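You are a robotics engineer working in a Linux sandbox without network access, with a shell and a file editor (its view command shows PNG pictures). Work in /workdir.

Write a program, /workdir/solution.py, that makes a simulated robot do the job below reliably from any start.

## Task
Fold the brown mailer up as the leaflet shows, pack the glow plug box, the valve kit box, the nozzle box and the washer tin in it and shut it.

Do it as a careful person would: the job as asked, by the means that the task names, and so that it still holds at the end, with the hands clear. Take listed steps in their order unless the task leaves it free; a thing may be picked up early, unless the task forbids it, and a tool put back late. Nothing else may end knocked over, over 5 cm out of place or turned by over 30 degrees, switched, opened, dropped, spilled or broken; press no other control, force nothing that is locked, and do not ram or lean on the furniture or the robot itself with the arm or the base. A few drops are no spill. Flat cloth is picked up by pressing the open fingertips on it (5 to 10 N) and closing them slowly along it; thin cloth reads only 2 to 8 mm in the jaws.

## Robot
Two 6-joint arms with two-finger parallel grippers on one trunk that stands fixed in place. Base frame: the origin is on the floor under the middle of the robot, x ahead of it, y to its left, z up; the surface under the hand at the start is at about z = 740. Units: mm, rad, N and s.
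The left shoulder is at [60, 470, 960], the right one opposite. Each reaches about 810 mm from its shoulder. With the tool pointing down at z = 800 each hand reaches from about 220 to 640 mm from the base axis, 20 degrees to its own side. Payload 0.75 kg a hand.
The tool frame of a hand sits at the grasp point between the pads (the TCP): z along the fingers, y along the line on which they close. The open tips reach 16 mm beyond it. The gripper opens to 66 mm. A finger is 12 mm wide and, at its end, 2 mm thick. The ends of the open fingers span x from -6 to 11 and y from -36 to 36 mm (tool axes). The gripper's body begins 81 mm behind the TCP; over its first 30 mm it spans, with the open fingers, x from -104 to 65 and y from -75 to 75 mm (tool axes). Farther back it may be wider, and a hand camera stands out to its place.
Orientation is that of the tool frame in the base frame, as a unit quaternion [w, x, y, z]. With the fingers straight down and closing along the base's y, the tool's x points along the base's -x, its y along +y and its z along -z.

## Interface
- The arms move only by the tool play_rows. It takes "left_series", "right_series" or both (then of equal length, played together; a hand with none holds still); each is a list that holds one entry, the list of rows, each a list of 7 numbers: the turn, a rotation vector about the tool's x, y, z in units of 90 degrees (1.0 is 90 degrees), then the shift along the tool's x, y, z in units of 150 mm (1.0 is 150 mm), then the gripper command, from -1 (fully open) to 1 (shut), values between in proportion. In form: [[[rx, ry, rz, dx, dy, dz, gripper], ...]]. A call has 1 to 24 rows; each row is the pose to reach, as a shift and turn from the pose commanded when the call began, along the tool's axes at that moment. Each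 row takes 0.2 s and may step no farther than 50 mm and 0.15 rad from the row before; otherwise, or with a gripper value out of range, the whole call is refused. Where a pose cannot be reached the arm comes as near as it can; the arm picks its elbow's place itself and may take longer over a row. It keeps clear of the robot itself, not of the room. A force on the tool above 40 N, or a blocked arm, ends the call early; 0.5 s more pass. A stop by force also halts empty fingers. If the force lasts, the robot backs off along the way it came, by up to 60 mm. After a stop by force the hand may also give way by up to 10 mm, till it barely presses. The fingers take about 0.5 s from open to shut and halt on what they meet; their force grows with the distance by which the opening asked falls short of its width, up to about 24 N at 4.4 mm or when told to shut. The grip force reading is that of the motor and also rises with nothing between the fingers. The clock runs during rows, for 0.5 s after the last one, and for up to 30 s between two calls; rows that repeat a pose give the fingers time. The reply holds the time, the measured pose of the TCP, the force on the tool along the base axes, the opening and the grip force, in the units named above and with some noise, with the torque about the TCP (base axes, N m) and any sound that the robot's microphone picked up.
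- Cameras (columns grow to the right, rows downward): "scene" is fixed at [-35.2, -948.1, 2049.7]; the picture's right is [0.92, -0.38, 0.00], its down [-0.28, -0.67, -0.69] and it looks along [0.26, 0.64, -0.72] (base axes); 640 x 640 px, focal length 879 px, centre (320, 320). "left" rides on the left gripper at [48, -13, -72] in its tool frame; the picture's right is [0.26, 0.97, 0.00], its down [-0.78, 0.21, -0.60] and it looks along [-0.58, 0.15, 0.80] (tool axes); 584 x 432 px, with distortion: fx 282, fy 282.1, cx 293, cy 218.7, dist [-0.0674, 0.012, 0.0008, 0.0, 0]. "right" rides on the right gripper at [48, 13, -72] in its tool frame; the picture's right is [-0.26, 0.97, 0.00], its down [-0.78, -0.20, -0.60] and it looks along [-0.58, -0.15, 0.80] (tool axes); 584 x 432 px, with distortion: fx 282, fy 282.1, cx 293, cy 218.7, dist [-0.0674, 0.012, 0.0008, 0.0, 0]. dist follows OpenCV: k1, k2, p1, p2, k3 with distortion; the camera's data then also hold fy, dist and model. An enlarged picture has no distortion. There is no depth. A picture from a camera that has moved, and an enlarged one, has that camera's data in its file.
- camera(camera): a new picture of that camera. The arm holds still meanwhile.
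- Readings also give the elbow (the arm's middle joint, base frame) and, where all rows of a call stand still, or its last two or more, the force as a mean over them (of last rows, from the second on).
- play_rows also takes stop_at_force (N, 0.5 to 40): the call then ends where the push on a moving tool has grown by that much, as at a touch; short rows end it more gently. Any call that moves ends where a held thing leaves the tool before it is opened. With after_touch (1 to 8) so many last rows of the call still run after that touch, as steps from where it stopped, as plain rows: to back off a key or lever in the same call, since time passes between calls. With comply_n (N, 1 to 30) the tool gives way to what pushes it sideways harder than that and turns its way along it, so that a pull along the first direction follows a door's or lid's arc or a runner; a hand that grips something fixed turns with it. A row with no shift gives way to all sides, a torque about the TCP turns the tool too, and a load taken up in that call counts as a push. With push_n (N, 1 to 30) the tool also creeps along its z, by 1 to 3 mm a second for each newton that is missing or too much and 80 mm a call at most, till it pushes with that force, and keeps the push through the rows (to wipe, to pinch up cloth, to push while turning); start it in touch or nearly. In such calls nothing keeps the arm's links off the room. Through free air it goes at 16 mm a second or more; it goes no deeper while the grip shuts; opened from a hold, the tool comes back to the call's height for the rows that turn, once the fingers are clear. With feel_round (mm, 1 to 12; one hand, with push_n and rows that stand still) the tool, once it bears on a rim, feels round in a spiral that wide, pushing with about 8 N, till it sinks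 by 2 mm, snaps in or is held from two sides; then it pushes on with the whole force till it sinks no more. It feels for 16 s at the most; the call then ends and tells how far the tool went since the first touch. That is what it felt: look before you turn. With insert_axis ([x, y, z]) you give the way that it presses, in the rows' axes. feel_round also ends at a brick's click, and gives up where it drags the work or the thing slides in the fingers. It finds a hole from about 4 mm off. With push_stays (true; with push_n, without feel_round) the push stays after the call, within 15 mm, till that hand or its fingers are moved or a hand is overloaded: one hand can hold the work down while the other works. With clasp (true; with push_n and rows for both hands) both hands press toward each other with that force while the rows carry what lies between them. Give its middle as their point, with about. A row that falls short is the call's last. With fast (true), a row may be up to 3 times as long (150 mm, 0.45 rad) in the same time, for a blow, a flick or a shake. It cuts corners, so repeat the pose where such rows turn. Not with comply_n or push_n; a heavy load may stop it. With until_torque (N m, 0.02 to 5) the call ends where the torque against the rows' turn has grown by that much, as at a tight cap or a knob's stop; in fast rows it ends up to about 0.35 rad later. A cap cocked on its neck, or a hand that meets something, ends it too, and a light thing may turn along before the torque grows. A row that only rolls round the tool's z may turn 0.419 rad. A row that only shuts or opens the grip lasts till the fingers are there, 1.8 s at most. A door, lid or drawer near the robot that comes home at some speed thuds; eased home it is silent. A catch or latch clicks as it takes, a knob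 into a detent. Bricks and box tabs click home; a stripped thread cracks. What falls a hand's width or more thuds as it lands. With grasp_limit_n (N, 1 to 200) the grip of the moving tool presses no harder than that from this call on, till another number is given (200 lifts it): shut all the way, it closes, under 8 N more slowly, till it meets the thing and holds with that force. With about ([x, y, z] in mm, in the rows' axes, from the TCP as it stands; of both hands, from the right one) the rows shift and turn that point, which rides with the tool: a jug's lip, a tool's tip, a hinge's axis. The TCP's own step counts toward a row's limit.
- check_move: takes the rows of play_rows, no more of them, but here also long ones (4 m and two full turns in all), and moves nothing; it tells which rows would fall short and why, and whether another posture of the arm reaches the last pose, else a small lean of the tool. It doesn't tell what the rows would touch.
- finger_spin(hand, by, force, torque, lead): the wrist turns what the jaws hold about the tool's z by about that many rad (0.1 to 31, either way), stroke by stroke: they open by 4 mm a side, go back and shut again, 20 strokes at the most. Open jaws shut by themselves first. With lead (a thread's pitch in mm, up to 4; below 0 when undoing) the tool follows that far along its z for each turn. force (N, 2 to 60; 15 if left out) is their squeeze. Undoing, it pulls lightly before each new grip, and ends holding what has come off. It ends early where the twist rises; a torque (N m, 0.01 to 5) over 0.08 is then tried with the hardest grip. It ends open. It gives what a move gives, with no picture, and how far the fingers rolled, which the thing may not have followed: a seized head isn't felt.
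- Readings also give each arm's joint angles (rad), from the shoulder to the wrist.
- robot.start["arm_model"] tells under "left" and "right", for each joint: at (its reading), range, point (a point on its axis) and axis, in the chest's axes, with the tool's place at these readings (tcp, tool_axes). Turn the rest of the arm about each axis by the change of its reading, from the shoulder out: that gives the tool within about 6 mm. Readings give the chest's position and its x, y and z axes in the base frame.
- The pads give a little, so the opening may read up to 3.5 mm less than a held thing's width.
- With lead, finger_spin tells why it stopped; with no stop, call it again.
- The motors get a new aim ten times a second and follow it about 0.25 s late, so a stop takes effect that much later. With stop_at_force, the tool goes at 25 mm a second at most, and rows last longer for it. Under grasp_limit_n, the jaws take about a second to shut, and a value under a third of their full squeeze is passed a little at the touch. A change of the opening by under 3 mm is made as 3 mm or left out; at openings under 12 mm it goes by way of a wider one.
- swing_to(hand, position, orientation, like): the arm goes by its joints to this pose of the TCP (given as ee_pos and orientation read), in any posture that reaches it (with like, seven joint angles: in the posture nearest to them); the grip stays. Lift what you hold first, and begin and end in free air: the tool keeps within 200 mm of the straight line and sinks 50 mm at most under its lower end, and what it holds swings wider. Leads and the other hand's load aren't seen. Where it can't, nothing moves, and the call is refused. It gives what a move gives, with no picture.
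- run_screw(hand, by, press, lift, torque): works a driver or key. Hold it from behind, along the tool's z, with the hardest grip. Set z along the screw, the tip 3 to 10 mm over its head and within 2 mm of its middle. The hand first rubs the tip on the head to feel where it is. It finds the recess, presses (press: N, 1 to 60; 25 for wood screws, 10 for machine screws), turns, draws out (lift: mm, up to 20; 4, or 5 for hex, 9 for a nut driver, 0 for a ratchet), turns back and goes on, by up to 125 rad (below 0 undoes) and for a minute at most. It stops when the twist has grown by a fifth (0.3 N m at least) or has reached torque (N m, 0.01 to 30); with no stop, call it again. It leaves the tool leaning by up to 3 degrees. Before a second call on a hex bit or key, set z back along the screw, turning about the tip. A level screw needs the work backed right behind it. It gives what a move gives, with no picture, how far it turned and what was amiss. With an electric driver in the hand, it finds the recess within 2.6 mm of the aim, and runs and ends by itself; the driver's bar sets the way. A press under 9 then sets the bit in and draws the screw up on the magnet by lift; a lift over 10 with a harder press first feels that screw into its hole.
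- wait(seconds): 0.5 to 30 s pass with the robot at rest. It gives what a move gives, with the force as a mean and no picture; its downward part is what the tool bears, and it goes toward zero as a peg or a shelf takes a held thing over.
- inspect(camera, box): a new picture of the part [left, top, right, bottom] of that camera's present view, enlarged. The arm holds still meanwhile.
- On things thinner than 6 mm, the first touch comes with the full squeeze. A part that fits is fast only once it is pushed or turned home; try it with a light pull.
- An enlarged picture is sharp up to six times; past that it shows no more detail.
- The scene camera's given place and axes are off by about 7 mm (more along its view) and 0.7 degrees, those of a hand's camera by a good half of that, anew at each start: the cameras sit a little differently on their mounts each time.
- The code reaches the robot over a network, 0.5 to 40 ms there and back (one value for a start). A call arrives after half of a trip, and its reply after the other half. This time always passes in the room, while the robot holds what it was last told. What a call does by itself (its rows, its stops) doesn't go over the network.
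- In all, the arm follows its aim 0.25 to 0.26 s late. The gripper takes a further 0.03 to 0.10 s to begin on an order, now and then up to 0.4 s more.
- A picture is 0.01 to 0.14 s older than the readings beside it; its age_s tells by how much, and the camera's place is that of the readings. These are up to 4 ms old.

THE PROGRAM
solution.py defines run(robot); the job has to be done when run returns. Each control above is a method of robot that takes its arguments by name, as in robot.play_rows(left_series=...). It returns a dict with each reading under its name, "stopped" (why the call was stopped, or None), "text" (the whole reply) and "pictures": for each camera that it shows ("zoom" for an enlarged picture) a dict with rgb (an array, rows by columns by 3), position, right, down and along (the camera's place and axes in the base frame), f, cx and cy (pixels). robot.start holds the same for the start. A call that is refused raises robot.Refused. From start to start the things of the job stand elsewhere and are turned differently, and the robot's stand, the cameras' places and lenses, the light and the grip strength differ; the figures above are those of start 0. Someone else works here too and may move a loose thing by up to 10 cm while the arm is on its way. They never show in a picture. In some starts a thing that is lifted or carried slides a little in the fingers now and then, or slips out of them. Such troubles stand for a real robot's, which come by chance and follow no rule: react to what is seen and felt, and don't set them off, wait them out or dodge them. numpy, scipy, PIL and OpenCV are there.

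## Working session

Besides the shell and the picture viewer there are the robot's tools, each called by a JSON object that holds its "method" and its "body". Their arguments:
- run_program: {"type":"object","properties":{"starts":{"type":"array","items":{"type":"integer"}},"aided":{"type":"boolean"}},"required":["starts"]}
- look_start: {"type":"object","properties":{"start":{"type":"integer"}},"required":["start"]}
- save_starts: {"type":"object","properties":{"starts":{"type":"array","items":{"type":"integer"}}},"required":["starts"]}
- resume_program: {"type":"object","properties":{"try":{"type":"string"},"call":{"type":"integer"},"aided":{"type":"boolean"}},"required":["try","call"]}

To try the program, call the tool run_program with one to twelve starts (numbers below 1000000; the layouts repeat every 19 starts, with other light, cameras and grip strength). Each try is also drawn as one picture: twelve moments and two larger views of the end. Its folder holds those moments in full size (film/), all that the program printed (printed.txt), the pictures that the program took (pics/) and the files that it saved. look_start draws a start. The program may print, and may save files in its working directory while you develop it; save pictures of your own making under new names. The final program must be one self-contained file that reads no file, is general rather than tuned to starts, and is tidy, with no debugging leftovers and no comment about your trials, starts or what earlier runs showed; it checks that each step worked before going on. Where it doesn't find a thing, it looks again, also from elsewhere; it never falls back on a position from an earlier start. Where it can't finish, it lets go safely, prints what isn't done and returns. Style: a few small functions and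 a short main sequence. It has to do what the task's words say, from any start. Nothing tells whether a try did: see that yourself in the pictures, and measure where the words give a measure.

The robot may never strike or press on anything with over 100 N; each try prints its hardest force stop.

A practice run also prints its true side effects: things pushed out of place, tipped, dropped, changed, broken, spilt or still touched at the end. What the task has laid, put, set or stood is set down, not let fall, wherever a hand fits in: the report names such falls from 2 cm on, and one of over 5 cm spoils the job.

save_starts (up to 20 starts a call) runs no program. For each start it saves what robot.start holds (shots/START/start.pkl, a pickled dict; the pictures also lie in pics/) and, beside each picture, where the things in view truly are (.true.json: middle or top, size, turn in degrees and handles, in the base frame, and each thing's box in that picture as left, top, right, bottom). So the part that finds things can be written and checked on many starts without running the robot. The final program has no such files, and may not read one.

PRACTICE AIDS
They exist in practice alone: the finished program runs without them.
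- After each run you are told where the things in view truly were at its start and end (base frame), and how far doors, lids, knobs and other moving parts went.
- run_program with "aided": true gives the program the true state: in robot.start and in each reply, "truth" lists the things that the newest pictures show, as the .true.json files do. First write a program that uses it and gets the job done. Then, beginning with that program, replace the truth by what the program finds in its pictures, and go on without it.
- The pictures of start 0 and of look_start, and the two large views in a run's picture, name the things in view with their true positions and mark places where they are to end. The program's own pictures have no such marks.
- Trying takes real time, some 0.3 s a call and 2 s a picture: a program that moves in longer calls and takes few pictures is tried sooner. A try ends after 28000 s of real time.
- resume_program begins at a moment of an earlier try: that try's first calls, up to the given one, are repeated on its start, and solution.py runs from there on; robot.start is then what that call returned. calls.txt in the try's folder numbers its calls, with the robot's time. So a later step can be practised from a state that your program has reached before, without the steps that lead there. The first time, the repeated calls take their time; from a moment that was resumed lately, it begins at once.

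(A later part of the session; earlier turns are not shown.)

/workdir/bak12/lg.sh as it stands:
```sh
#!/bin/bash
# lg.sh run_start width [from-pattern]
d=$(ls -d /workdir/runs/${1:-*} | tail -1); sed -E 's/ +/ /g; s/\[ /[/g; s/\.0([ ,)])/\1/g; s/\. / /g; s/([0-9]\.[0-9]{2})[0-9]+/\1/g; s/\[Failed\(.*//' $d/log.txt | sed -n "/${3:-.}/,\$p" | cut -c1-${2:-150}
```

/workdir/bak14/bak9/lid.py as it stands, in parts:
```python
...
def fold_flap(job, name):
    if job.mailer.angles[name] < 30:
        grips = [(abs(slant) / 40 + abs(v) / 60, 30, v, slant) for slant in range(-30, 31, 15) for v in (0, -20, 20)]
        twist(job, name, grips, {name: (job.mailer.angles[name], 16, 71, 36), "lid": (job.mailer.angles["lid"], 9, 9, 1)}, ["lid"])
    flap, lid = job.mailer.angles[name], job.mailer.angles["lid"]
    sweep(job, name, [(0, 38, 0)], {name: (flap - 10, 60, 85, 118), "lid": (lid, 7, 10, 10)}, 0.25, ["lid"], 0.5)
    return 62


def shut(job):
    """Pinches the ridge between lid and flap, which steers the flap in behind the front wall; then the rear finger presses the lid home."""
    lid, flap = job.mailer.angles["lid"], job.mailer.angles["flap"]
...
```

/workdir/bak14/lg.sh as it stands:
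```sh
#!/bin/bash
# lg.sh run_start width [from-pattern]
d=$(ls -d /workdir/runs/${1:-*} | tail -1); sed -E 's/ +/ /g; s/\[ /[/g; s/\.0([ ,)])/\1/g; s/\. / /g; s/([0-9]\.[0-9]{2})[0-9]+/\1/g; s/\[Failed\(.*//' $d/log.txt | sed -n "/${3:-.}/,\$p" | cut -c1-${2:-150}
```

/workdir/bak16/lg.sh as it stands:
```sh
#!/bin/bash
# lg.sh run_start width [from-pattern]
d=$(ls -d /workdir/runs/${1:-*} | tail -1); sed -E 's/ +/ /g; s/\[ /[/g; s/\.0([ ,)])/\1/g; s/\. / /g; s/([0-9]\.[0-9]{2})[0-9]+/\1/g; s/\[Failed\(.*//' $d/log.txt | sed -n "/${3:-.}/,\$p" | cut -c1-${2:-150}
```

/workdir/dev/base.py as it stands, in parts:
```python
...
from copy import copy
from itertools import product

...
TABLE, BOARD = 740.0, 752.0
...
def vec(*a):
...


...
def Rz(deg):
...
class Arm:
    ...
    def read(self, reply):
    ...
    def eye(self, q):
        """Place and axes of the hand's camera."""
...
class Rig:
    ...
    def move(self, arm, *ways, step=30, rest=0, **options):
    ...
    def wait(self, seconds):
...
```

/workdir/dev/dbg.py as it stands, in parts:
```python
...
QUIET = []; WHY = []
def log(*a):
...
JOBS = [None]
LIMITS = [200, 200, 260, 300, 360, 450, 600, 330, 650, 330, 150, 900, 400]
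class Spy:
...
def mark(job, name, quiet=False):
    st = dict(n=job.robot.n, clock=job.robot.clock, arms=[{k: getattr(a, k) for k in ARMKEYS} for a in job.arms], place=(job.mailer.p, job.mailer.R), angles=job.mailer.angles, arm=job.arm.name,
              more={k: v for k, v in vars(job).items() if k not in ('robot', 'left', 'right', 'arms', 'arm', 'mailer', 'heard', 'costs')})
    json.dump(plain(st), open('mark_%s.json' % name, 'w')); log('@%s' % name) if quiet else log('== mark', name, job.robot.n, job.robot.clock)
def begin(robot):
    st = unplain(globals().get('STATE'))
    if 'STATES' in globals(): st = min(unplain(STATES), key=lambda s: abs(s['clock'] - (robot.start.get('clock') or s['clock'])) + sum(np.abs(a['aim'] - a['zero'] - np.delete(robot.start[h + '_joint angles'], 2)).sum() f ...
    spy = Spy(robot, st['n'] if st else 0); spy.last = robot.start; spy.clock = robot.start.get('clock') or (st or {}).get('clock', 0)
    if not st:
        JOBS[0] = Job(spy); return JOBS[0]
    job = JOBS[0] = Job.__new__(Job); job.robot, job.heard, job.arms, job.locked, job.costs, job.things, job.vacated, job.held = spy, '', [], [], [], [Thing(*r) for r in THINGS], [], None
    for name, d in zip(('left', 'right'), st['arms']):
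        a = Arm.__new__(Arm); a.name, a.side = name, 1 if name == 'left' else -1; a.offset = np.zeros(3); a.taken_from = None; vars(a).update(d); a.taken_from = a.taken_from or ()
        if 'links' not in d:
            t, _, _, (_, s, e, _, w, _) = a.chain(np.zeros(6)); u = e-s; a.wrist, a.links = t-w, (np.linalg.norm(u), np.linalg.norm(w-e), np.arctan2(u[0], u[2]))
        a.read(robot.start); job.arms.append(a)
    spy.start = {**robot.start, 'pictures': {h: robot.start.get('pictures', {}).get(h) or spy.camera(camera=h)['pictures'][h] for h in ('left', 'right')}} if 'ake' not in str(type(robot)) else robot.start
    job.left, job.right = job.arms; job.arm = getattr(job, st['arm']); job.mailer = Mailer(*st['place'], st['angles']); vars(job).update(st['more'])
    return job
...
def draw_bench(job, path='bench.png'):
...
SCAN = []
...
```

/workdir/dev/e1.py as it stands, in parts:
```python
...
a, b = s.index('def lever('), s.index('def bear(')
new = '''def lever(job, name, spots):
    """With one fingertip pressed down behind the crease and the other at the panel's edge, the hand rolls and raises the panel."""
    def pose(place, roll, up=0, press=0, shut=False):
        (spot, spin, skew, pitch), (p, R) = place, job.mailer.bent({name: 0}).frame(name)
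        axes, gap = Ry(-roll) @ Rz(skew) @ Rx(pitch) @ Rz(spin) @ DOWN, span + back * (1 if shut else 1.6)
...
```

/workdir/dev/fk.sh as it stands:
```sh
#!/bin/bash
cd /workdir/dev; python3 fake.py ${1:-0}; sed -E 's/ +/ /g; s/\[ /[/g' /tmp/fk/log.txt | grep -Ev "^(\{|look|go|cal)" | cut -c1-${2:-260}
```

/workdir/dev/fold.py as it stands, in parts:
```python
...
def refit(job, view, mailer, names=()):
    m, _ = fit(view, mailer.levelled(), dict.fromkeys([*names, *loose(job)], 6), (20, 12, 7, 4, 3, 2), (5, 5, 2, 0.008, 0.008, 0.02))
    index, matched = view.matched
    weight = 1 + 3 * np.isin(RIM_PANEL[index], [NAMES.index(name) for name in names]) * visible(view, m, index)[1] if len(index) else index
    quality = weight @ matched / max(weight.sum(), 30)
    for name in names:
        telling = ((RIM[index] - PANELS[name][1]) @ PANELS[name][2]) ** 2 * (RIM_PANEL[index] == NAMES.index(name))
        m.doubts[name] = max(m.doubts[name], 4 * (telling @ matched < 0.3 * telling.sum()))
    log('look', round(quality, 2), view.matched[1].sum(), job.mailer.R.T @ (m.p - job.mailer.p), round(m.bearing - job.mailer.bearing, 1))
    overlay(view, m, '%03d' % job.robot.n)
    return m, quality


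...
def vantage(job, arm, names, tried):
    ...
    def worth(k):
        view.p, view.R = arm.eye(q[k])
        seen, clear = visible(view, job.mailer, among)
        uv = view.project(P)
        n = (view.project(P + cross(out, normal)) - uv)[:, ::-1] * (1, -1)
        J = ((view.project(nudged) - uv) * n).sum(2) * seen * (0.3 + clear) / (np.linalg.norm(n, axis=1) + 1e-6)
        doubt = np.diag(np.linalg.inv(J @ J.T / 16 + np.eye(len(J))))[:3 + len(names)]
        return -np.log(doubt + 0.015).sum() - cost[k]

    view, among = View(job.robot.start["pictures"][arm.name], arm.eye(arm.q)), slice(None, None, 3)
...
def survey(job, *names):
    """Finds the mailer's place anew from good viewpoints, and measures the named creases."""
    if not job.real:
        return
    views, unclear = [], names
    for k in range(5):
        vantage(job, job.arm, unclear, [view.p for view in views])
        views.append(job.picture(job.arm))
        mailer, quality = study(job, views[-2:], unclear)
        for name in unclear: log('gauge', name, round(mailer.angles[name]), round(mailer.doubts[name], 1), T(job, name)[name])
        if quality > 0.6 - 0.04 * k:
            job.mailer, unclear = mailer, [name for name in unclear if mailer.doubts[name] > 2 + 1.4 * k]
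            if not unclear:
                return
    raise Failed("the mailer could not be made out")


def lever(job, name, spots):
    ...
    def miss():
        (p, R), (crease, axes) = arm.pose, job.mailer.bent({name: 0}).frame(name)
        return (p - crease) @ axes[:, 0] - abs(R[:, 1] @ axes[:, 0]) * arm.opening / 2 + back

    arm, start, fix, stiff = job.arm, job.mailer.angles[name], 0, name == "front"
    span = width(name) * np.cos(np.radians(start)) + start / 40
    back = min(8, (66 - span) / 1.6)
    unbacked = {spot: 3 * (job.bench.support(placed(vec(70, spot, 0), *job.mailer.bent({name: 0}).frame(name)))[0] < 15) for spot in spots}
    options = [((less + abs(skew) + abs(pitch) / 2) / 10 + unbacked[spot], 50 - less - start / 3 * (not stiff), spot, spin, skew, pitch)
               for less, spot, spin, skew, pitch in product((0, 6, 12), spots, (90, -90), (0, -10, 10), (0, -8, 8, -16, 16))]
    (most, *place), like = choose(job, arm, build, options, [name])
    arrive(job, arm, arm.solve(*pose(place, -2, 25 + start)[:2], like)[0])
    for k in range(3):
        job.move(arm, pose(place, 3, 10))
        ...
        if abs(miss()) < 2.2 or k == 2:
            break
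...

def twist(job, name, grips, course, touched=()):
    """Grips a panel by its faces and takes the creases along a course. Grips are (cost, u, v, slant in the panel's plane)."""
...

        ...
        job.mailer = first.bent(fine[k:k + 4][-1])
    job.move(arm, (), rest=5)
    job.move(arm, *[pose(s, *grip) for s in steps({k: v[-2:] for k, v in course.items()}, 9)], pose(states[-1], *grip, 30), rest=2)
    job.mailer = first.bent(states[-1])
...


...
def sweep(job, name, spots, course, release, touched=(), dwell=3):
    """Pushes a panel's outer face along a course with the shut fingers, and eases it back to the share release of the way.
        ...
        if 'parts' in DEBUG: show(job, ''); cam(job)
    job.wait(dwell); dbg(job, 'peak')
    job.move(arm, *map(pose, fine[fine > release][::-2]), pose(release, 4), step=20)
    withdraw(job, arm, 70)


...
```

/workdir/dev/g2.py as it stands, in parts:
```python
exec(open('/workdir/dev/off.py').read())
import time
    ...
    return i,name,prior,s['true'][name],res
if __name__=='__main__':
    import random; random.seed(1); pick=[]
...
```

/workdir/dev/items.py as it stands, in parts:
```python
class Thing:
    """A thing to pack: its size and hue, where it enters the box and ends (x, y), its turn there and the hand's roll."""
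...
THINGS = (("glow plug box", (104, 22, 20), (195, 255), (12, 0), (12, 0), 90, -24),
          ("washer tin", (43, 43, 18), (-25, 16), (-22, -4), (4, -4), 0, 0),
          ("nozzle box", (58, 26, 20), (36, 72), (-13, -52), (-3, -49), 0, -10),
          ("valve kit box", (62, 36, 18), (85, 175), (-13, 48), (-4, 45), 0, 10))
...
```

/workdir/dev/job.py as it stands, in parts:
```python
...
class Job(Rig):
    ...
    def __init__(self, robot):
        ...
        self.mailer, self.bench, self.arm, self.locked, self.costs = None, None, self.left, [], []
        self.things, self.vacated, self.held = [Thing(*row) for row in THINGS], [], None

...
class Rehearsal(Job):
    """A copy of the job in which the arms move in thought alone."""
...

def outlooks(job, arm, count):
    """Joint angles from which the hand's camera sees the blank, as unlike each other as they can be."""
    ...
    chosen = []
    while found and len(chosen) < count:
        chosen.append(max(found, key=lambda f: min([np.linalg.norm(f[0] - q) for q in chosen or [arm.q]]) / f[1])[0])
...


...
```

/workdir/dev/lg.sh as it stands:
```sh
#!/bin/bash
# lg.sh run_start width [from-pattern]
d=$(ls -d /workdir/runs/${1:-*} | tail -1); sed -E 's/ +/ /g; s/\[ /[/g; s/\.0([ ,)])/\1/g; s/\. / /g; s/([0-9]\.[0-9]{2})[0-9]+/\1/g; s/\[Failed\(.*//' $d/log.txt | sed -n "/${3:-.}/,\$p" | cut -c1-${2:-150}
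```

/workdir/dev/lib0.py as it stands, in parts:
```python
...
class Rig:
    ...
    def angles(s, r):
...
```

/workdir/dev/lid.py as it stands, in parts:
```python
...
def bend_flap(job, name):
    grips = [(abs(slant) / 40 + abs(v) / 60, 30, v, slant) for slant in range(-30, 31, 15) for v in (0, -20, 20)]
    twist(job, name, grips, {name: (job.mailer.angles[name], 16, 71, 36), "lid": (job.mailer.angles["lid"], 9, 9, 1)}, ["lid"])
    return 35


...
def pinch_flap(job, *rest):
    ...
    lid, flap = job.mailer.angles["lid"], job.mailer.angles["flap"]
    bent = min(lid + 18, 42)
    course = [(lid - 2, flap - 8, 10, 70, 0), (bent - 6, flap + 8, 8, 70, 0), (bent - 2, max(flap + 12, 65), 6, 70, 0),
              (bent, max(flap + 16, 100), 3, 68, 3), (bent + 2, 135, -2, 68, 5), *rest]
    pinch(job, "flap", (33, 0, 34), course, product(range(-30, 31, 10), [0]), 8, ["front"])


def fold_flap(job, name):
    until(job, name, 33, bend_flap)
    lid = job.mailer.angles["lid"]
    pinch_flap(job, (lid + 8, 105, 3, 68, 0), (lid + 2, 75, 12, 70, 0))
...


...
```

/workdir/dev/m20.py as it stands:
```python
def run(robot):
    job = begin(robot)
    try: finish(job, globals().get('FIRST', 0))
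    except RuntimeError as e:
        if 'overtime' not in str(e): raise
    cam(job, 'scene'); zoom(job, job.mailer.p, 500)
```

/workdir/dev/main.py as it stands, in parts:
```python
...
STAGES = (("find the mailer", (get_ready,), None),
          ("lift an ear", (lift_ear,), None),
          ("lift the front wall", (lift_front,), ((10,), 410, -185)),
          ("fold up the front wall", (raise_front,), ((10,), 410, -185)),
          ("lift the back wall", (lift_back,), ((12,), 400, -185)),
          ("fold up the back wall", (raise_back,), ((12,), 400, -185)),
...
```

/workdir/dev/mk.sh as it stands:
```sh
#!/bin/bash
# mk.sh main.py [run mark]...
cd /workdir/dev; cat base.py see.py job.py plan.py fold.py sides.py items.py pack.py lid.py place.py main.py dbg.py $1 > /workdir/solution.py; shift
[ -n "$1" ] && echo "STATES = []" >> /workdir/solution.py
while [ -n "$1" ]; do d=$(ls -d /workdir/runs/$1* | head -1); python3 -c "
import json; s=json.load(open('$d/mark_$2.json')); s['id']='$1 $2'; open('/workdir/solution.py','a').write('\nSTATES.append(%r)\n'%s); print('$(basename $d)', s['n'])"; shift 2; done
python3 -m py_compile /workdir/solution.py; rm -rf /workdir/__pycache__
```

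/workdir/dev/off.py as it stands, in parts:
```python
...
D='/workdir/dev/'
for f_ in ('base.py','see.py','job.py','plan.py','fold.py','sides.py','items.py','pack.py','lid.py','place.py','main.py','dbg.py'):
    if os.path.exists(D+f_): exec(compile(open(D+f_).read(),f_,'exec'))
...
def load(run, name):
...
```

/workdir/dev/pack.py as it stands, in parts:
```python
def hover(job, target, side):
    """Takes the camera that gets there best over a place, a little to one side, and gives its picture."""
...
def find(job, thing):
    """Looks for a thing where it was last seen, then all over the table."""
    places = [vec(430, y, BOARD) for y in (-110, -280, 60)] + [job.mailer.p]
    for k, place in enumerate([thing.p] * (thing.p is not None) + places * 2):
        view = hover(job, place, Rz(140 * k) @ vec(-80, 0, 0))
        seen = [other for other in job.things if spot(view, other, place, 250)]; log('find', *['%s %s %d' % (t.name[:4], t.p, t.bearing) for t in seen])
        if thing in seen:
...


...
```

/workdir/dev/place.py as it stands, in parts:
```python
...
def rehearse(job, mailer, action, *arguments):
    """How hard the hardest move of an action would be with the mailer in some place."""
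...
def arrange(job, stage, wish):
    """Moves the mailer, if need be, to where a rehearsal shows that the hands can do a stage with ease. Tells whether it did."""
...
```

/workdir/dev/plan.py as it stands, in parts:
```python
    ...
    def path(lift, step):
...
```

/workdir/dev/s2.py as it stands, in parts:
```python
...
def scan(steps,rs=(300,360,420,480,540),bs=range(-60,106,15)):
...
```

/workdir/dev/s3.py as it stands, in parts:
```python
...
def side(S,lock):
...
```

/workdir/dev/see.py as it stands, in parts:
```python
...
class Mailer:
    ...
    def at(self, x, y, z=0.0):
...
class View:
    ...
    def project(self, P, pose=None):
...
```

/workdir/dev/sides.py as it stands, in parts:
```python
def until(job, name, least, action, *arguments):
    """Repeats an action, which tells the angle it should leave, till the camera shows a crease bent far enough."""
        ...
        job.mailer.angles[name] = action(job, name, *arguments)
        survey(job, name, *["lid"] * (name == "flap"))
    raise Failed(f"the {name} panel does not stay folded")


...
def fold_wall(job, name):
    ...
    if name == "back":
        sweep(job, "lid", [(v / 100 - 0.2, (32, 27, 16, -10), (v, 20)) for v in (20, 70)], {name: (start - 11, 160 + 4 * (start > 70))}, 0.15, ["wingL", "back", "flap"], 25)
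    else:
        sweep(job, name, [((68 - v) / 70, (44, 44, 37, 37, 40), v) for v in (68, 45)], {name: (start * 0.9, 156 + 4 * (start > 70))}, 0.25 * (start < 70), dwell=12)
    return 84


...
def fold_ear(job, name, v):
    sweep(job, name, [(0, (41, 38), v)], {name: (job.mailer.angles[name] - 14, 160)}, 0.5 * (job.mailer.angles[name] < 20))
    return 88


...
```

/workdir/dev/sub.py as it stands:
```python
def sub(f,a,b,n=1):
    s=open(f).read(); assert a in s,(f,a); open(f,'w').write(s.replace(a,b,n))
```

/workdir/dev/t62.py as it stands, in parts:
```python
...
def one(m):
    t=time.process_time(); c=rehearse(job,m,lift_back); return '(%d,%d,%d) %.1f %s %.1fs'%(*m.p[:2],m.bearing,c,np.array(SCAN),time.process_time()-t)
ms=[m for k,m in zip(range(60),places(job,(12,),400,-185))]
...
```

View /workdir/pics/m.png

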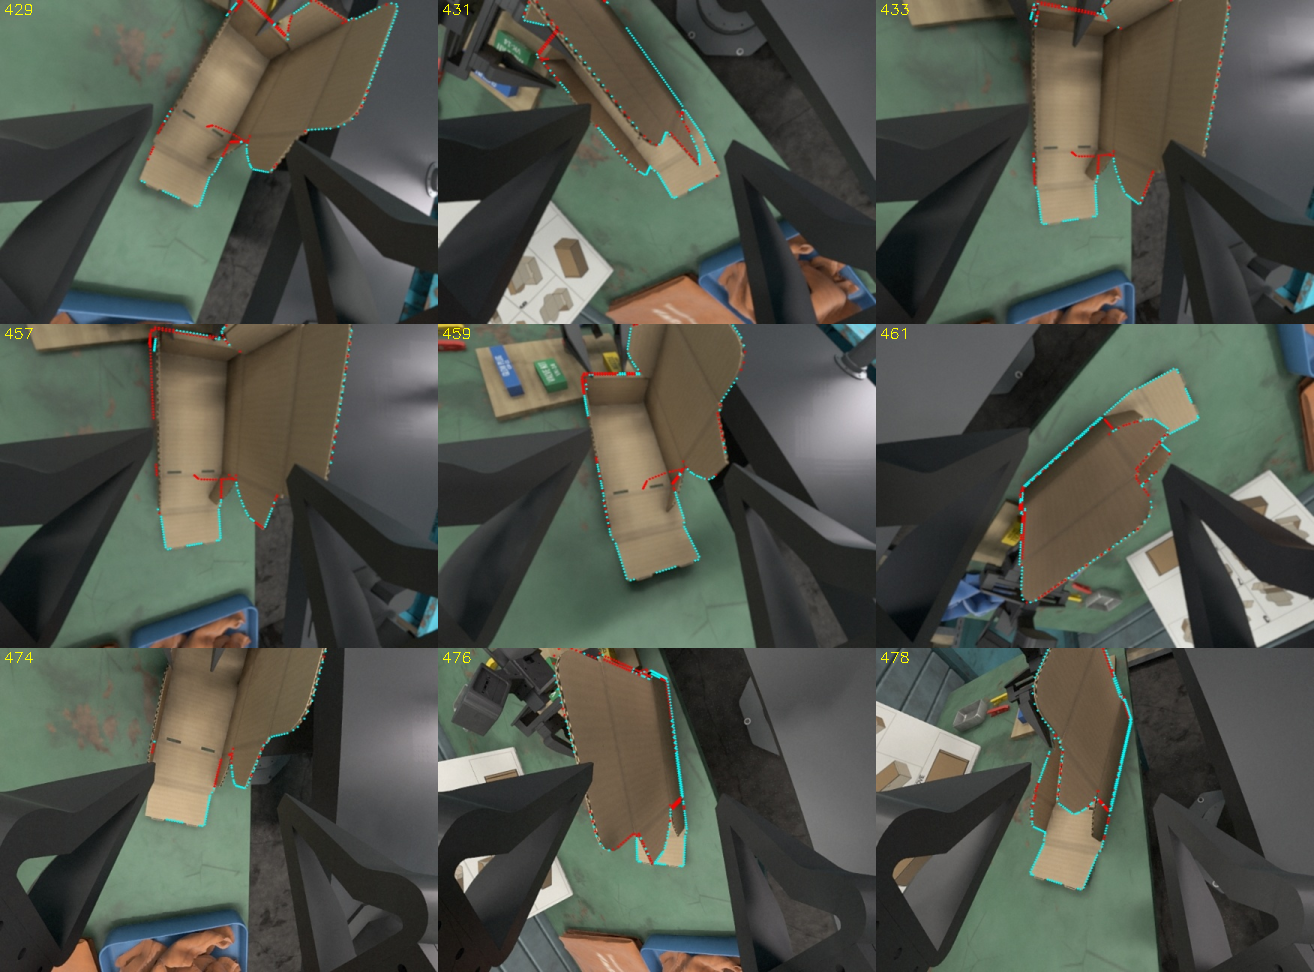

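```bash
cd /workdir/dev; python3 - <<'E'
import glob,re
for d in sorted(glob.glob('/workdir/runs/10[46]*')+glob.glob('/workdir/runs/096*')):
    L=[l for l in open(d+'/log.txt').read().split('\n') if not l.startswith('   #')]; o=[]
    for i,l in enumerate(L):
        if l.startswith('look') and L[i-1].startswith('go') and not L[i+1].startswith(('look','gauge')):
            q,m=float(l.split()[1]),int(l.split()[2])
            if q<.35: o.append('%.2f/%d%s'%(q,m,'F'*L[i+1].startswith('FAIL')))
    if o: print(d[-12:],*o)
E
python3 - <<'E'
import pickle,numpy as np,json
R=pickle.load(open('/tmp/scan.pkl','rb')); AN=np.arange(-9,124,3.)
for i,name,prior,true,res in R:
    if 'ear' in name and prior>80:
        print(i,name,int(true),end=': ')
        for q,a,d,rows,t in res:
            k=abs(AN-a).argmin(); print('%d±%.0f %d/%d'%(a,d,rows[k,5],rows[k,4]),end=', ')
        print(end=' || ')
E
```

```text
/096_start55 0.34/37
/096_start57 0.00/0 0.32/24
/096_start60 0.24/21F 0.20/18F 0.28/27 0.00/0
/096_start61 0.08/27F 0.30/31 0.05/16F
/096_start64 0.20/37F
/096_start68 0.34/75 0.00/0
/096_start69 0.34/35
/104_start72 0.34/20 0.34/44
106_start102 0.00/0 0.27/30
106_start103 0.08/7F 0.00/0
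106_start105 0.14/22F 0.16/27F 0.14/24F
106_start107 0.00/0 0.03/1 0.30/19
/106_start90 0.00/0
/106_start91 0.03/1 0.15/6 0.16/6
/106_start95 0.33/71
/106_start96 0.24/37F 0.12/22F 0.17/29F 0.23/33F
/106_start97 0.03/1
26 back earR 91: 88±6 0/0, 92±1 27/30,  || 27 front earR 92: 88±6 0/0, 89±1 23/23,  || 54 front earL 92: 90±4 27/31,  || 89 front earL 90: 88±1 19/23,  || 120 front earL 88: 86±1 19/21,  || 125 front earR 95: 88±1 21/23,  || 148 front earR 91: 85±2 23/26,  || 176 front earL 88: 90±1 28/31,  || 214 front earR 91: 88±6 0/0, 86±2 24/24,  || 232 back earL 87: 85±1 18/19,  || 293 front earL 86: 87±4 17/21, 83±1 19/21,  || 301 front earR 92: 88±6 0/0, 91±3 14/24, 91±6 0/0, 92±4 20/23,  || 325 back earL -4: 87±5 3/24, 90±4 0/0, 90±6 0/18, 89±5 1/29,  || 332 back earR 91: 87±1 14/17,  || 364 front earL 90: 92±1 30/30,  || 372 back earR 93: 89±2 15/16,  || 373 front earR 91: 89±1 20/20,  || 553 back earR 91: 88±6 9/12, 87±1 16/17,  || 554 front earR 95: 89±1 23/23,  || 585 back earL -2: 88±6 0/18, 88±6 0/0, 88±6 0/19, 88±4 2/29,  || 611 front earL 87: 88±6 0/0, 86±1 21/22,  || 615 back earR 29: 87±6 2/27, 85±6 0/0, 85±5 0/17, 85±6 0/0,  || 616 back earR 29: 88±4 0/17, 87±6 3/27, 88±6 0/0, 88±6 0/0,  || 617 front earR 90: 86±1 16/17,  || 619 front earR 90: 88±6 0/0, 91±1 18/29,  || 632 back earL -4: 88±4 0/18, 88±6 0/18, 75±6 0/0, 75±6 0/0,  || 633 back earL -2: 88±6 0/18, 87±5 2/28, 51±4 3/19, 88±4 3/29,  || 635 front earL 93: 90±1 19/23,  || 642 front earR 91: 88±6 0/0, 86±1 18/18,  || 689 back earR 92: 88±6 0/0, 88±6 0/0, 88±6 0/0, 92±1 29/29,  || 690 front earR 95: 88±6 0/0, 88±6 0/0, 90±1 11/11,  || 707 front earL 91: 87±1 14/20,  || 723 back earL 0: 85±2 4/14,  || 748 back earR 1: 86±6 0/0, 86±6 0/12, 86±6 2/12, 83±6 1/30,  || 749 front earR 93: 88±6 0/0, 88±6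 0/0, 92±1 28/29,  || 768 back earR 92: 88±6 0/0, 88±2 16/17,  || 793 front earR 94: 86±1 19/29,  || 
```

```bash
cd /workdir/dev; python3 - <<'E'
from sub import sub
sub('fold.py', "telling @ matched < 0.3 * telling.sum()))", "telling @ matched <= 0.42 * telling.sum()))")
sub('fold.py', '''        J = ((view.project(nudged) - uv) * n).sum(2) * seen * (0.3 + clear) / (np.linalg.norm(n, axis=1) + 1e-6)
        doubt = np.diag(np.linalg.inv(J @ J.T / 16 + np.eye(len(J))))[:3 + len(names)]
        return -np.log(doubt + 0.015).sum() - cost[k]
''', '''        facing = (abs(((P - view.p) * normal).sum(1)) / 70 - 0.7).clip(0, 1)
        J = ((view.project(nudged) - uv) * n).sum(2) * seen * facing * (0.6 + 0.7 * clear) / (np.linalg.norm(n, axis=1) + 1e-6)
        doubt = np.log(np.diag(np.linalg.inv(J @ J.T / 16 + np.eye(len(J)))) + 0.015)
        return -doubt[:3].sum() - 1.7 * doubt[3:3 + len(names)].sum() - cost[k]
''')
sub('fold.py', '''    """Finds the mailer's place anew from good viewpoints, and measures the named creases."""
    if not job.real:
        return
''', '''    """Finds the mailer's place anew from good viewpoints, and measures the named creases. Tells whether all of them were clearly seen."""
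    if not job.real:
        return True
''')
sub('fold.py', '''            job.mailer, unclear = mailer, [name for name in unclear if mailer.doubts[name] > 2 + 1.4 * k]
            if not unclear:
                return
''', '''            doubts = [mailer.doubts[name] for name in unclear]
            job.mailer, unclear = mailer, [name for name, doubt in zip(unclear, doubts) if doubt > 2 + 1.4 * k]
            if not unclear:
                return max(doubts, default=0) < 4
''')
sub('sides.py', '''        survey(job, name, *["lid"] * (name == "flap"))
''', '''        if not survey(job, name, *["lid"] * (name == "flap")) and action is fold_ear and k < 2:
            job.mailer.angles[name] = 0
''')
sub('sides.py', '''    sweep(job, name, [(0, (41, 38), v)], {name: (job.mailer.angles[name] - 14, 160)}, 0.5 * (job.mailer.angles[name] < 20))
''', '''    start = job.mailer.angles[name] * (job.mailer.angles[name] > 65)
    sweep(job, name, [(0, (41, 38), v)], {name: (start - 14, 160)}, 0.5 * (not start))
''')
# lever: no skew together with a steep pitch
sub('fold.py', "((less + abs(skew) + abs(pitch) / 2) / 10 + unbacked[spot]", "((less + abs(skew) + abs(pitch) / 2 + abs(skew * pitch) / 4) / 10 + unbacked[spot]")
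E
grep -h "LBE" ../runs/106_start{90,97,99,102,103,105,107,108}/log.txt >/dev/null; for s in 90 91 96 97 99 102 103 105 107 108; do echo -n "$s "; sed -n '1,/mark s5/p' ../runs/106_start$s/log.txt | grep -o "LBE=[-0-9]*" | tail -3 | tr '\n' ' '; python3 -c "
import json; print(round(json.load(open('/workdir/runs/106_start$s/mark_s5.json'))['angles']['back earL']))"; done
cat > s7.py <<'E'
exec(open('/workdir/dev/off.py').read())
import time, io, contextlib
from multiprocessing import Pool
def log(*a):
    if not QUIET and a[0] in SHOW: print('  ',*a)
SHOW=('here','there','way') if 'v' in sys.argv else ()
A,B=map(int,sys.argv[1:3])
def one(run):
    out=io.StringIO()
    with contextlib.redirect_stdout(out):
        job=load(run,'s%d'%(A-1)); job=Rehearsal(job,job.mailer); print(run,end=': ')
        for k,(task,stage,wish) in list(enumerate(STAGES))[A:B+1]:
            t=time.process_time(); job.costs=[0]; m0=job.mailer
            try: wish and arrange(job,stage,wish); moved=np.linalg.norm(job.mailer.at(99,0)-m0.at(99,0))>3; stage[0](job,*stage[1:])
            except Failed as e: print(k,'FAILED',e); break
            print('[%d %s%s %ds]'%(k,int(moved)*('(%d,%d,%d) '%(*job.mailer.p[:2],job.mailer.bearing)),np.round(job.costs[1:],1) if 'c' in sys.argv else round(max(job.costs),1),time.process_time()-t),end=' ')
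    return out.getvalue()
if __name__=='__main__':
    runs=[os.path.basename(d) for a in sys.argv[3:] if len(a)>1 for d in sorted(glob.glob('/workdir/runs/'+a)) if os.path.exists(d+'/mark_s%d.json'%(A-1))]
    with Pool(2) as P:
        for o in P.imap(one,runs): print(re.sub(' +',' ',o),flush=True)
E
time python3 s7.py 6 9 c '106*'
```

```text
90 LBE=-2 LBE=-8 LBE=4 26
91 LBE=-4 LBE=-13 LBE=-1 24
96 LBE=-3 LBE=-14 LBE=-1 31
97 LBE=-4 LBE=-13 LBE=-0 17
99 LBE=-4 LBE=-11 LBE=1 27
102 LBE=-3 LBE=-7 LBE=5 28
103 LBE=-4 LBE=-16 LBE=-3 26
105 LBE=-3 LBE=-10 LBE=4 30
107 LBE=-6 LBE=-25 LBE=-4 30
108 LBE=-6 LBE=-18 LBE=-4 26
106_start102: [6 (456,204,-19) [0.3 0.7 0.8 0.4 0.2 3.2 0.2 0.9 1.2] 58s] [7 (408,198,-9) [0.1 0.9 1.7 1.2] 4s] [8 (384,168,170) [0.1 0.3 1.2 0.6 0.7 0.3 0. 0.8 0.2] 9s] [9 [0.5 0.6] 0s] 
106_start103: [6 (384,186,-20) [0.3 0.7 0.7 0.3 0.8 3.1 0.3 0.6 2.2] 56s] [7 [1.4 1.3] 1s] [8 (384,174,169) [0.1 0.3 1.2 0.6 0.6 0.3 0. 0.8 0.2] 9s] [9 [0.6 0.5] 0s] 
106_start105: [6 (420,180,-32) [0.3 0.8 0.9 0.6 1.7 3.6 0.2 0.8 2. ] 53s] [7 (432,180,-22) [0.1 0.8 2.6 1.8] 7s] [8 (384,138,172) [0.2 0.2 1.2 0.7 0.8 0.3 0.1 0.8 0.3] 9s] [9 [0.7 0.7] 0s] 
106_start107: [6 (444,228,-54) [0.3 1.7 1.9 0.3 1.3 1.9 0.1 0.6 1.4] 29s] [7 (408,288,-34) [0.3 1. 2.8 2.3] 7s] [8 (384,180,170) [0.3 0.5 1.2 0.6 0.5 0.3 0. 0.8 0.2] 8s] [9 [0.6 0.5] 0s] 
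106_start108: [6 (420,282,-19) [0.2 1.4 0.8 0.2 0.7 1.8 0.3 0.6 2.3] 39s] [7 (384,288,-9) [0.3 1.1 1.4 1.2] 3s] [8 (384,174,170) [0.3 1.7 1.2 0.6 0.5 0.3 0.3 1.1 0.2] 9s] [9 [0.6 0.5] 0s] 
106_start90: [6 (432,144,-30) [0.2 0.7 1.1 0.9 1.3 3.6 0.2 0.9 3.1] 67s] [7 (396,120,-10) [0. 0.7 1.5 1.1] 4s] [8 (396,90,169) [0.6 0.1 1.5 0.9 0.9 0.3 0.4 1.1 0.3] 9s] [9 [1.7 0.5] 0s] 
106_start91: [6 (444,282,-46) [0.3 1. 1.4 0.1 0.8 1.8 0.1 0.5 1.2] 28s] [7 (396,294,-26) [0.3 0.8 2.8 1.7] 7s] [8 (360,222,173) [0.3 0.5 1.1 0.5 0.5 0.2 0. 0.8 0.3] 10s] [9 [0.4 0.6] 0s] 
106_start95: [6 (408,180,-21) [0.2 0.8 0.9 0.4 0.7 2.5 0.3 0.7 2.1] 47s] [7 (396,186,-16) [0.1 1. 1.5 1.2] 4s] [8 (384,168,173) [0.1 0.3 1.2 0.6 0.7 0.3 0. 0.8 0.2] 9s] [9 [0.5 0.7] 0s] 
106_start96: [6 (432,114,-18) [0.2 0.8 1. 0.4 1.3 2.8 0.2 0.8 2.3] 41s] [7 [1.1 1.5] 1s] [8 (384,108,171) [0.4 0.2 1.4 0.8 0.8 0.3 0.3 1. 0.3] 9s] [9 [1.9 0.5] 0s] 
106_start97: [6 (456,192,-32) [0.2 0.9 1.2 0.4 0.5 3. 0.1 0.8 1.5] 41s] [7 (396,204,-12) [0.1 1.6 1.2 1.1] 5s] [8 (384,162,172) [0.1 0.8 1.2 0.6 0.8 0.3 0. 0.8 0.3] 9s] [9 [0.7 0.5] 0s] 
106_start99: [6 (408,282,-19) [0.3 0.7 0.7 0.2 0.6 1.9 0.3 0.5 2.1] 32s] [7 (372,282,0) [0.3 0.8 1.1 1. ] 6s] [8 (384,174,170) [0.2 0.5 1.2 0.6 0.5 0.3 0. 0.8 0.2] 9s] [9 [0.6 0.5] 0s] 
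real	5m38.730s
user	9m28.420s
sys	1m31.408s
```

```bash
cd /workdir/dev; python3 - <<'E'
from sub import sub
sub('sides.py', '''["wingL", "back", "flap"], 25)
''', '''["wingL", "back", "flap"], 25)
        job.mailer.angles["back earL"] = 0
''')
sub('items.py', '''    """Looks for a thing where it was last seen, then all over the table."""
    places = [vec(430, y, BOARD) for y in (-110, -280, 60)] + [job.mailer.p]
    for k, place in enumerate([thing.p] * (thing.p is not None) + places * 2):
        view = hover(job, place, Rz(140 * k) @ vec(-80, 0, 0))
''', '''    """Looks for a thing where it was last seen, then on the board, in the box and all over the table, each time from another side."""
    board = vec(*np.argwhere(job.bench.board).mean(0) * 4 + job.bench.corner, BOARD) if job.bench.board.any() else job.mailer.p
    places = [board + vec(x, 0, 0) for x in (0, 90, -90)] + [job.mailer.p] + [vec(x, y, BOARD) for y in (-110, -280, 60) for x in (520, 360)]
    for place in [thing.p] * (thing.p is not None) + places:
        view = hover(job, place, Rz(next(job.sides)) @ vec(-80, 0, 0))
''')
sub('job.py', "self.things, self.vacated, self.held = [Thing(*row) for row in THINGS], [], None", "self.things, self.vacated, self.held, self.sides = [Thing(*row) for row in THINGS], [], None, count(0, 140)")
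sub('job.py', "def outlooks(job, arm, count):", "def outlooks(job, arm, number):")
sub('job.py', "len(chosen) < count", "len(chosen) < number")
sub('base.py', "from itertools import product", "from itertools import count, product")
sub('dbg.py', "'heard', 'costs')", "'heard', 'costs', 'sides')")
sub('dbg.py', "    job.left, job.right = job.arms;", "    job.sides = count(0, 140); job.left, job.right = job.arms;")
sub('fold.py', "def twist(job, name, grips, course, touched=()):", "def twist(job, name, grips, course, touched=(), dwell=1):")
sub('fold.py', "    job.move(arm, (), rest=5)\n", "    job.wait(dwell)\n")
sub('lid.py', '''    twist(job, name, grips, {name: (job.mailer.angles[name], 16, 71, 36), "lid": (job.mailer.angles["lid"], 9, 9, 1)}, ["lid"])
    return 35
''', '''    flap, lid = job.mailer.angles[name], job.mailer.angles["lid"]
    if lid > 12:
        twist(job, name, grips, {name: (flap, flap - 15, flap), "lid": (lid, -22, 0)}, ["lid"], 10)
        return flap
    twist(job, name, grips, {name: (flap, flap + 16, 71, 38), "lid": (lid, lid + 9, 9, 1)}, ["lid"], 15)
    return 38
''')
sub('lid.py', '''    bent = min(lid + 18, 42)
    course = [(lid - 2, flap - 8, 10, 70, 0), (bent - 6, flap + 8, 8, 70, 0), (bent - 2, max(flap + 12, 65), 6, 70, 0),
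''', '''    bent = min(lid + 13 + 5 * (flap > 50), 42)
    course = [(lid - 2, flap - 8, 10, 70, 0), (bent - 4, flap + 8, 8, 70, 0), (bent - 2, max(flap + 12, 65), 6, 70, 0),
''')
sub('lid.py', '''    until(job, name, 33, bend_flap)
''', '''    if job.mailer.angles["lid"] > 12:
        bend_flap(job, name)
        survey(job, name, "lid")
    until(job, name, 33, bend_flap)
''')
E
grep -n "wait" ../runs/106_start97/calls.txt | head -3; grep -n "def wait" -A3 base.py
```

```text
124:124 220.4 s wait
207:207 433.9 s wait
251:251 605.5 s wait
196:    def wait(self, seconds):
197-        self.take(self.robot.wait(seconds=seconds))
198-
199-    def swing(self, arm, q):Traceback (most recent call last):
  File "<stdin>", line 6, in <module>
  File "/workdir/dev/sub.py", line 2, in sub
    s=open(f).read(); assert a in s,(f,a); open(f,'w').write(s.replace(a,b,n))
                             ^^^^^^
AssertionError: ('items.py', '    """Looks for a thing where it was last seen, then all over the table."""\n    places = [vec(430, y, BOARD) for y in (-110, -280, 60)] + [job.mailer.p]\n    for k, place in enumerate([thing.p] * (thing.p is not None) + places * 2):\n        view = hover(job, place, Rz(140 * k) @ vec(-80, 0, 0))\n')
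```

```bash
cd /workdir/dev; cat sub.py; grep -n "def find" -A8 items.py | cut -c1-160 | cat -A | cut -c1-170; grep -n 'back earL"\] = 0' sides.py
```

```text
def sub(f,a,b,n=1):
    s=open(f).read(); assert a in s,(f,a); open(f,'w').write(s.replace(a,b,n))
53:        job.mailer.angles["back earL"] = 0
```

```bash
cd /workdir/dev; python3 - <<'E'
from sub import sub
sub('pack.py', '''    """Looks for a thing where it was last seen, then all over the table."""
    places = [vec(430, y, BOARD) for y in (-110, -280, 60)] + [job.mailer.p]
    for k, place in enumerate([thing.p] * (thing.p is not None) + places * 2):
        view = hover(job, place, Rz(140 * k) @ vec(-80, 0, 0))
''', '''    """Looks for a thing where it was last seen, then on the board, in the box and all over the table, each time from another side."""
    board = vec(*np.argwhere(job.bench.board).mean(0) * 4 + job.bench.corner, BOARD) if job.bench.board.any() else job.mailer.p
    places = [board + vec(x, 0, 0) for x in (0, 90, -90)] + [job.mailer.p] + [vec(x, y, BOARD) for y in (-110, -280, 60) for x in (520, 360)]
    for place in [thing.p] * (thing.p is not None) + places:
        view = hover(job, place, Rz(next(job.sides)) @ vec(-80, 0, 0))
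''')
sub('job.py', "self.things, self.vacated, self.held = [Thing(*row) for row in THINGS], [], None", "self.things, self.vacated, self.held, self.sides = [Thing(*row) for row in THINGS], [], None, count(0, 140)")
sub('job.py', "def outlooks(job, arm, count):", "def outlooks(job, arm, number):")
sub('job.py', "len(chosen) < count", "len(chosen) < number")
sub('base.py', "from itertools import product", "from itertools import count, product")
sub('dbg.py', "'heard', 'costs')", "'heard', 'costs', 'sides')")
sub('dbg.py', "    job.left, job.right = job.arms;", "    job.sides = count(0, 140); job.left, job.right = job.arms;")
sub('fold.py', "def twist(job, name, grips, course, touched=()):", "def twist(job, name, grips, course, touched=(), dwell=1.5):")
sub('fold.py', "    job.move(arm, (), rest=5)\n", "    job.wait(dwell)\n")
sub('lid.py', '''    twist(job, name, grips, {name: (job.mailer.angles[name], 16, 71, 36), "lid": (job.mailer.angles["lid"], 9, 9, 1)}, ["lid"])
    return 35
''', '''    flap, lid = job.mailer.angles[name], job.mailer.angles["lid"]
    if lid > 12:
        twist(job, name, grips, {name: (flap, flap - 15, flap), "lid": (lid, -22, 0)}, ["lid"], 10)
        return flap
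    twist(job, name, grips, {name: (flap, flap + 16, 71, 38), "lid": (lid, lid + 9, 9, 1)}, ["lid"], 15)
    return 38
''')
sub('lid.py', '''    bent = min(lid + 18, 42)
    course = [(lid - 2, flap - 8, 10, 70, 0), (bent - 6, flap + 8, 8, 70, 0), (bent - 2, max(flap + 12, 65), 6, 70, 0),
''', '''    bent = min(lid + 13 + 5 * (flap > 50), 42)
    course = [(lid - 2, flap - 8, 10, 70, 0), (bent - 4, flap + 8, 8, 70, 0), (bent - 2, max(flap + 12, 65), 6, 70, 0),
''')
sub('lid.py', '''    until(job, name, 33, bend_flap)
''', '''    if job.mailer.angles["lid"] > 12:
        bend_flap(job, name)
        survey(job, name, "lid")
    until(job, name, 33, bend_flap)
''')
sub('dbg.py', 'LIMITS = [200, 200, 260, 300, 360, 450, 600, 330, 650, 330, 150, 900, 400]', 'LIMITS = [200, 200, 260, 330, 400, 450, 650, 330, 700, 330, 200, 900, 450]')
E
python3 - <<'E'
exec(open('/workdir/dev/off.py').read())
for d in sorted(glob.glob('/workdir/runs/10[46]*')):
    job=load(os.path.basename(d),'s0'); b=job.bench
    print(d[-4:], (np.argwhere(b.board).mean(0)*4+b.corner).round(), int(b.board.sum()*16/1000), end='; ')
E
```

```text
rt71 [ 455. -189.] 13; rt72 [467.  70.] 14; rt77 [ 430. -177.] 6; rt78 [482. -89.] 13; rt80 [478.   2.] 11; rt81 [ 387. -289.] 22; rt83 [ 468. -102.] 3; rt84 [447. -83.] 12; rt85 [469. -83.] 11; rt86 [468. -88.] 6; rt88 [413.   8.] 9; rt89 [480.  27.] 3; t100 [ 385. -291.] 23; t102 [595. -68.] 3; t103 [410. -99.] 5; t105 [ 441. -119.] 11; t107 [413.  11.] 10; t108 [479.  20.] 3; rt90 [ 448. -186.] 16; rt91 [485.  77.] 13; rt95 [ 376. -115.] 8; rt96 [ 471. -175.] 8; rt97 [553. -67.] 3; rt99 [493.   8.] 11; 
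```

```bash
cd /workdir/dev; time python3 s7.py 1 5 '106_start100' '104_start81'; ./lg.sh 106_start100 120 | grep -E "^(here|== mark)"; ./lg.sh 104_start81 120 | grep -E "^(here|== mark)"
```

```text
106_start100: [1 0 0s] [2 2.1 1s] [3 0.7 1s] [4 (372,12,10) 4.3 12s] [5 1.2 2s] 
104_start81: [1 0 0s] [2 1.5 1s] [3 0.6 2s] [4 (372,12,10) 4.7 15s] [5 1.2 2s] 
== mark s0 33 41.3
== mark s1 33 41.3
here [373.8 4 740 ] 0 3.70 [4.2 4.2] []
here [409.7 6.9 740 ] -1 1.59 [2.1 2.1] []
== mark s2 74 110.6
here [414.6 4.8 740 ] -1 0.24 [0.7 0.7] []
== mark s3 120 257.3
here [422.2 4.9 740 ] -3 inf [] 
here [408.5 27.6 740 ] 13 4.31 [3.8 2.7 0.5 4.8] 
here [414.7 27.6 740 ] 13 4.32 [3.8 2.8 0.5 4.8] 
here [415.1 28.8 740 ] 13 4.32 [3.8 2.8 0.5 4.8] 
== mark s0 33 41.1
== mark s1 33 41.1
here [373.2 4.1 740 ] 0 3.70 [4.2 4.2] []
here [395.5 26 740 ] -1 2.29 [2.8 2.8] []
== mark s2 107 157.9
here [398.3 27.9 740 ] -1 0.19 [0.7 0.7] []
== mark s3 133 241.0
here [402.1 26.1 740 ] -2 inf [3.8 3.8] 
here [360.2 47.4 740 ] 3 4.86 [2.1 2.1 0.4 4.8] 
here [364 49.5 740 ] 4 inf [0.4] 
here [360.9 21.3 740 ] -1 1.68 [0.8 1.6] 
== mark s4 232 492.1
here [361 22.3 740 ] -1 1.81 [0.5 0.5 1.8] 
== mark s5 285 623.4
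real	0m21.838s
user	0m39.401s
sys	0m1.210s
```

```bash
cd /workdir/dev; time python3 s7.py 4 9 c '106_start100' '104_start81'; python3 - <<'E'
exec(open('/workdir/dev/off.py').read())
job=load('106_start100','s3'); draw_bench(job,'/tmp/b.png'); a=cv2.resize(cv2.imread('/tmp/b.png'),(640,640),interpolation=0)
cv2.imwrite('/workdir/pics/m.png',np.hstack([a,cv2.imread(glob.glob(job.dir+'/pics/*scene.png')[0])]))
E
```

```text
106_start100: [4 (360,24,2) [0.4 2.7 2. 0.7 1.7] 15s] [5 [0.5 0.4 1.3] 2s] [6 (408,12,-7) [0.2 0.8 1.3 0.5 1. 2.3 0.1 1. 2.1] 57s] [7 [1.5 1.3] 1s] [8 (384,12,172) [1.1 0. 1.9 1.3 0.9 0.4 1.3 1.5 0.5] 10s] [9 (372,126,-162) [0.8 0.5 0.5 1.6] 4s] 
104_start81: [4 (360,48,3) [0.9 2. 1.5 0.4 4.8] 17s] [5 [0.4 0.2 1.3] 2s] [6 (420,66,-46) [0.8 1.5 2.4 0.9 1.3 4.8 0.1 1.6 2.4] 56s] [7 (384,42,-6) [0. 0.7 1.3 1.1] 5s] [8 (372,12,173) [1. 0.1 1.8 1.2 0.9 0.4 1.2 1.4 0.6] 14s] [9 (372,120,-161) [0.8 0.6 0.6 1.6] 5s] 
real	1m43.917s
user	2m58.539s
sys	0m15.574s
```

View /workdir/pics/m.png

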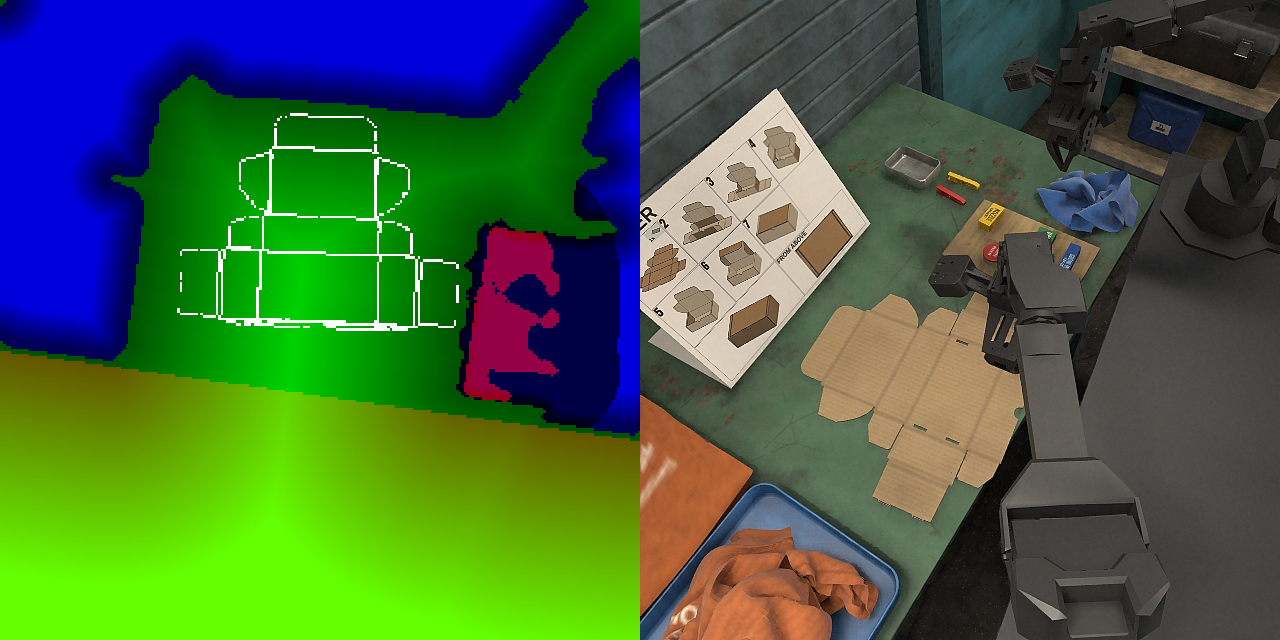

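```bash
cd /workdir/dev; ./mk.sh m20.py; (./fk.sh 0 > /tmp/fk0.txt 2>&1 &) ; python3 s7.py 11 12 c '106_start102' '106_start97' 2>&1 | tail -5; python3 - <<'E'
exec(open('/workdir/dev/off.py').read())
job=load('106_start102','s11'); job.mailer.angles.update(lid=24,flap=37); print(rehearse(job,job.mailer,shut),SCAN,WHY)
job=load('106_start97','s11'); job.mailer.angles.update(lid=24,flap=37); print(rehearse(job,job.mailer,shut),SCAN,WHY)
E
for i in $(seq 1 100); do if pgrep -f fake.py >/dev/null; then sleep 3; else break; fi; done; sleep 1; grep -E "mark|FAIL|Error|Trace|line" /tmp/fk0.txt | cut -c1-150 | tail -20
```

```text
106_start102: [11 (372,216,16) [0. 1.4 0.4 0.3 0.5 0.3 0.7 0.8 0.5 0.7 0.2 0.1] 5s] [12 [] 0s] 
106_start97: [11 (372,216,-166) [0. 1.1 0.2 0.4 0.4 0.9 0.7 0.5 1.1 0. 0.2] 5s] [12 [] 0s] 
1.1612672707810412 [np.float64(1.2), np.float64(0.2), np.float64(0.1)] []
1.1056714657354534 [np.float64(1.1), np.float64(0.0), np.float64(0.2)] []
== mark s0 33 36
== mark s1 63 79.19999999999999
== mark s2 93 123.19999999999999
== mark s3 116 177.99999999999994
== mark s4 141 221.89999999999995
== mark s5 200 342.1000000000001
== mark s6 321 575.5
== mark s7 378 689.5000000000007
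== mark s8 500 918.2
== mark s9 532 977.4000000000012
FAILED the glow plug box was not found
FAILED the glow plug box was not found
```

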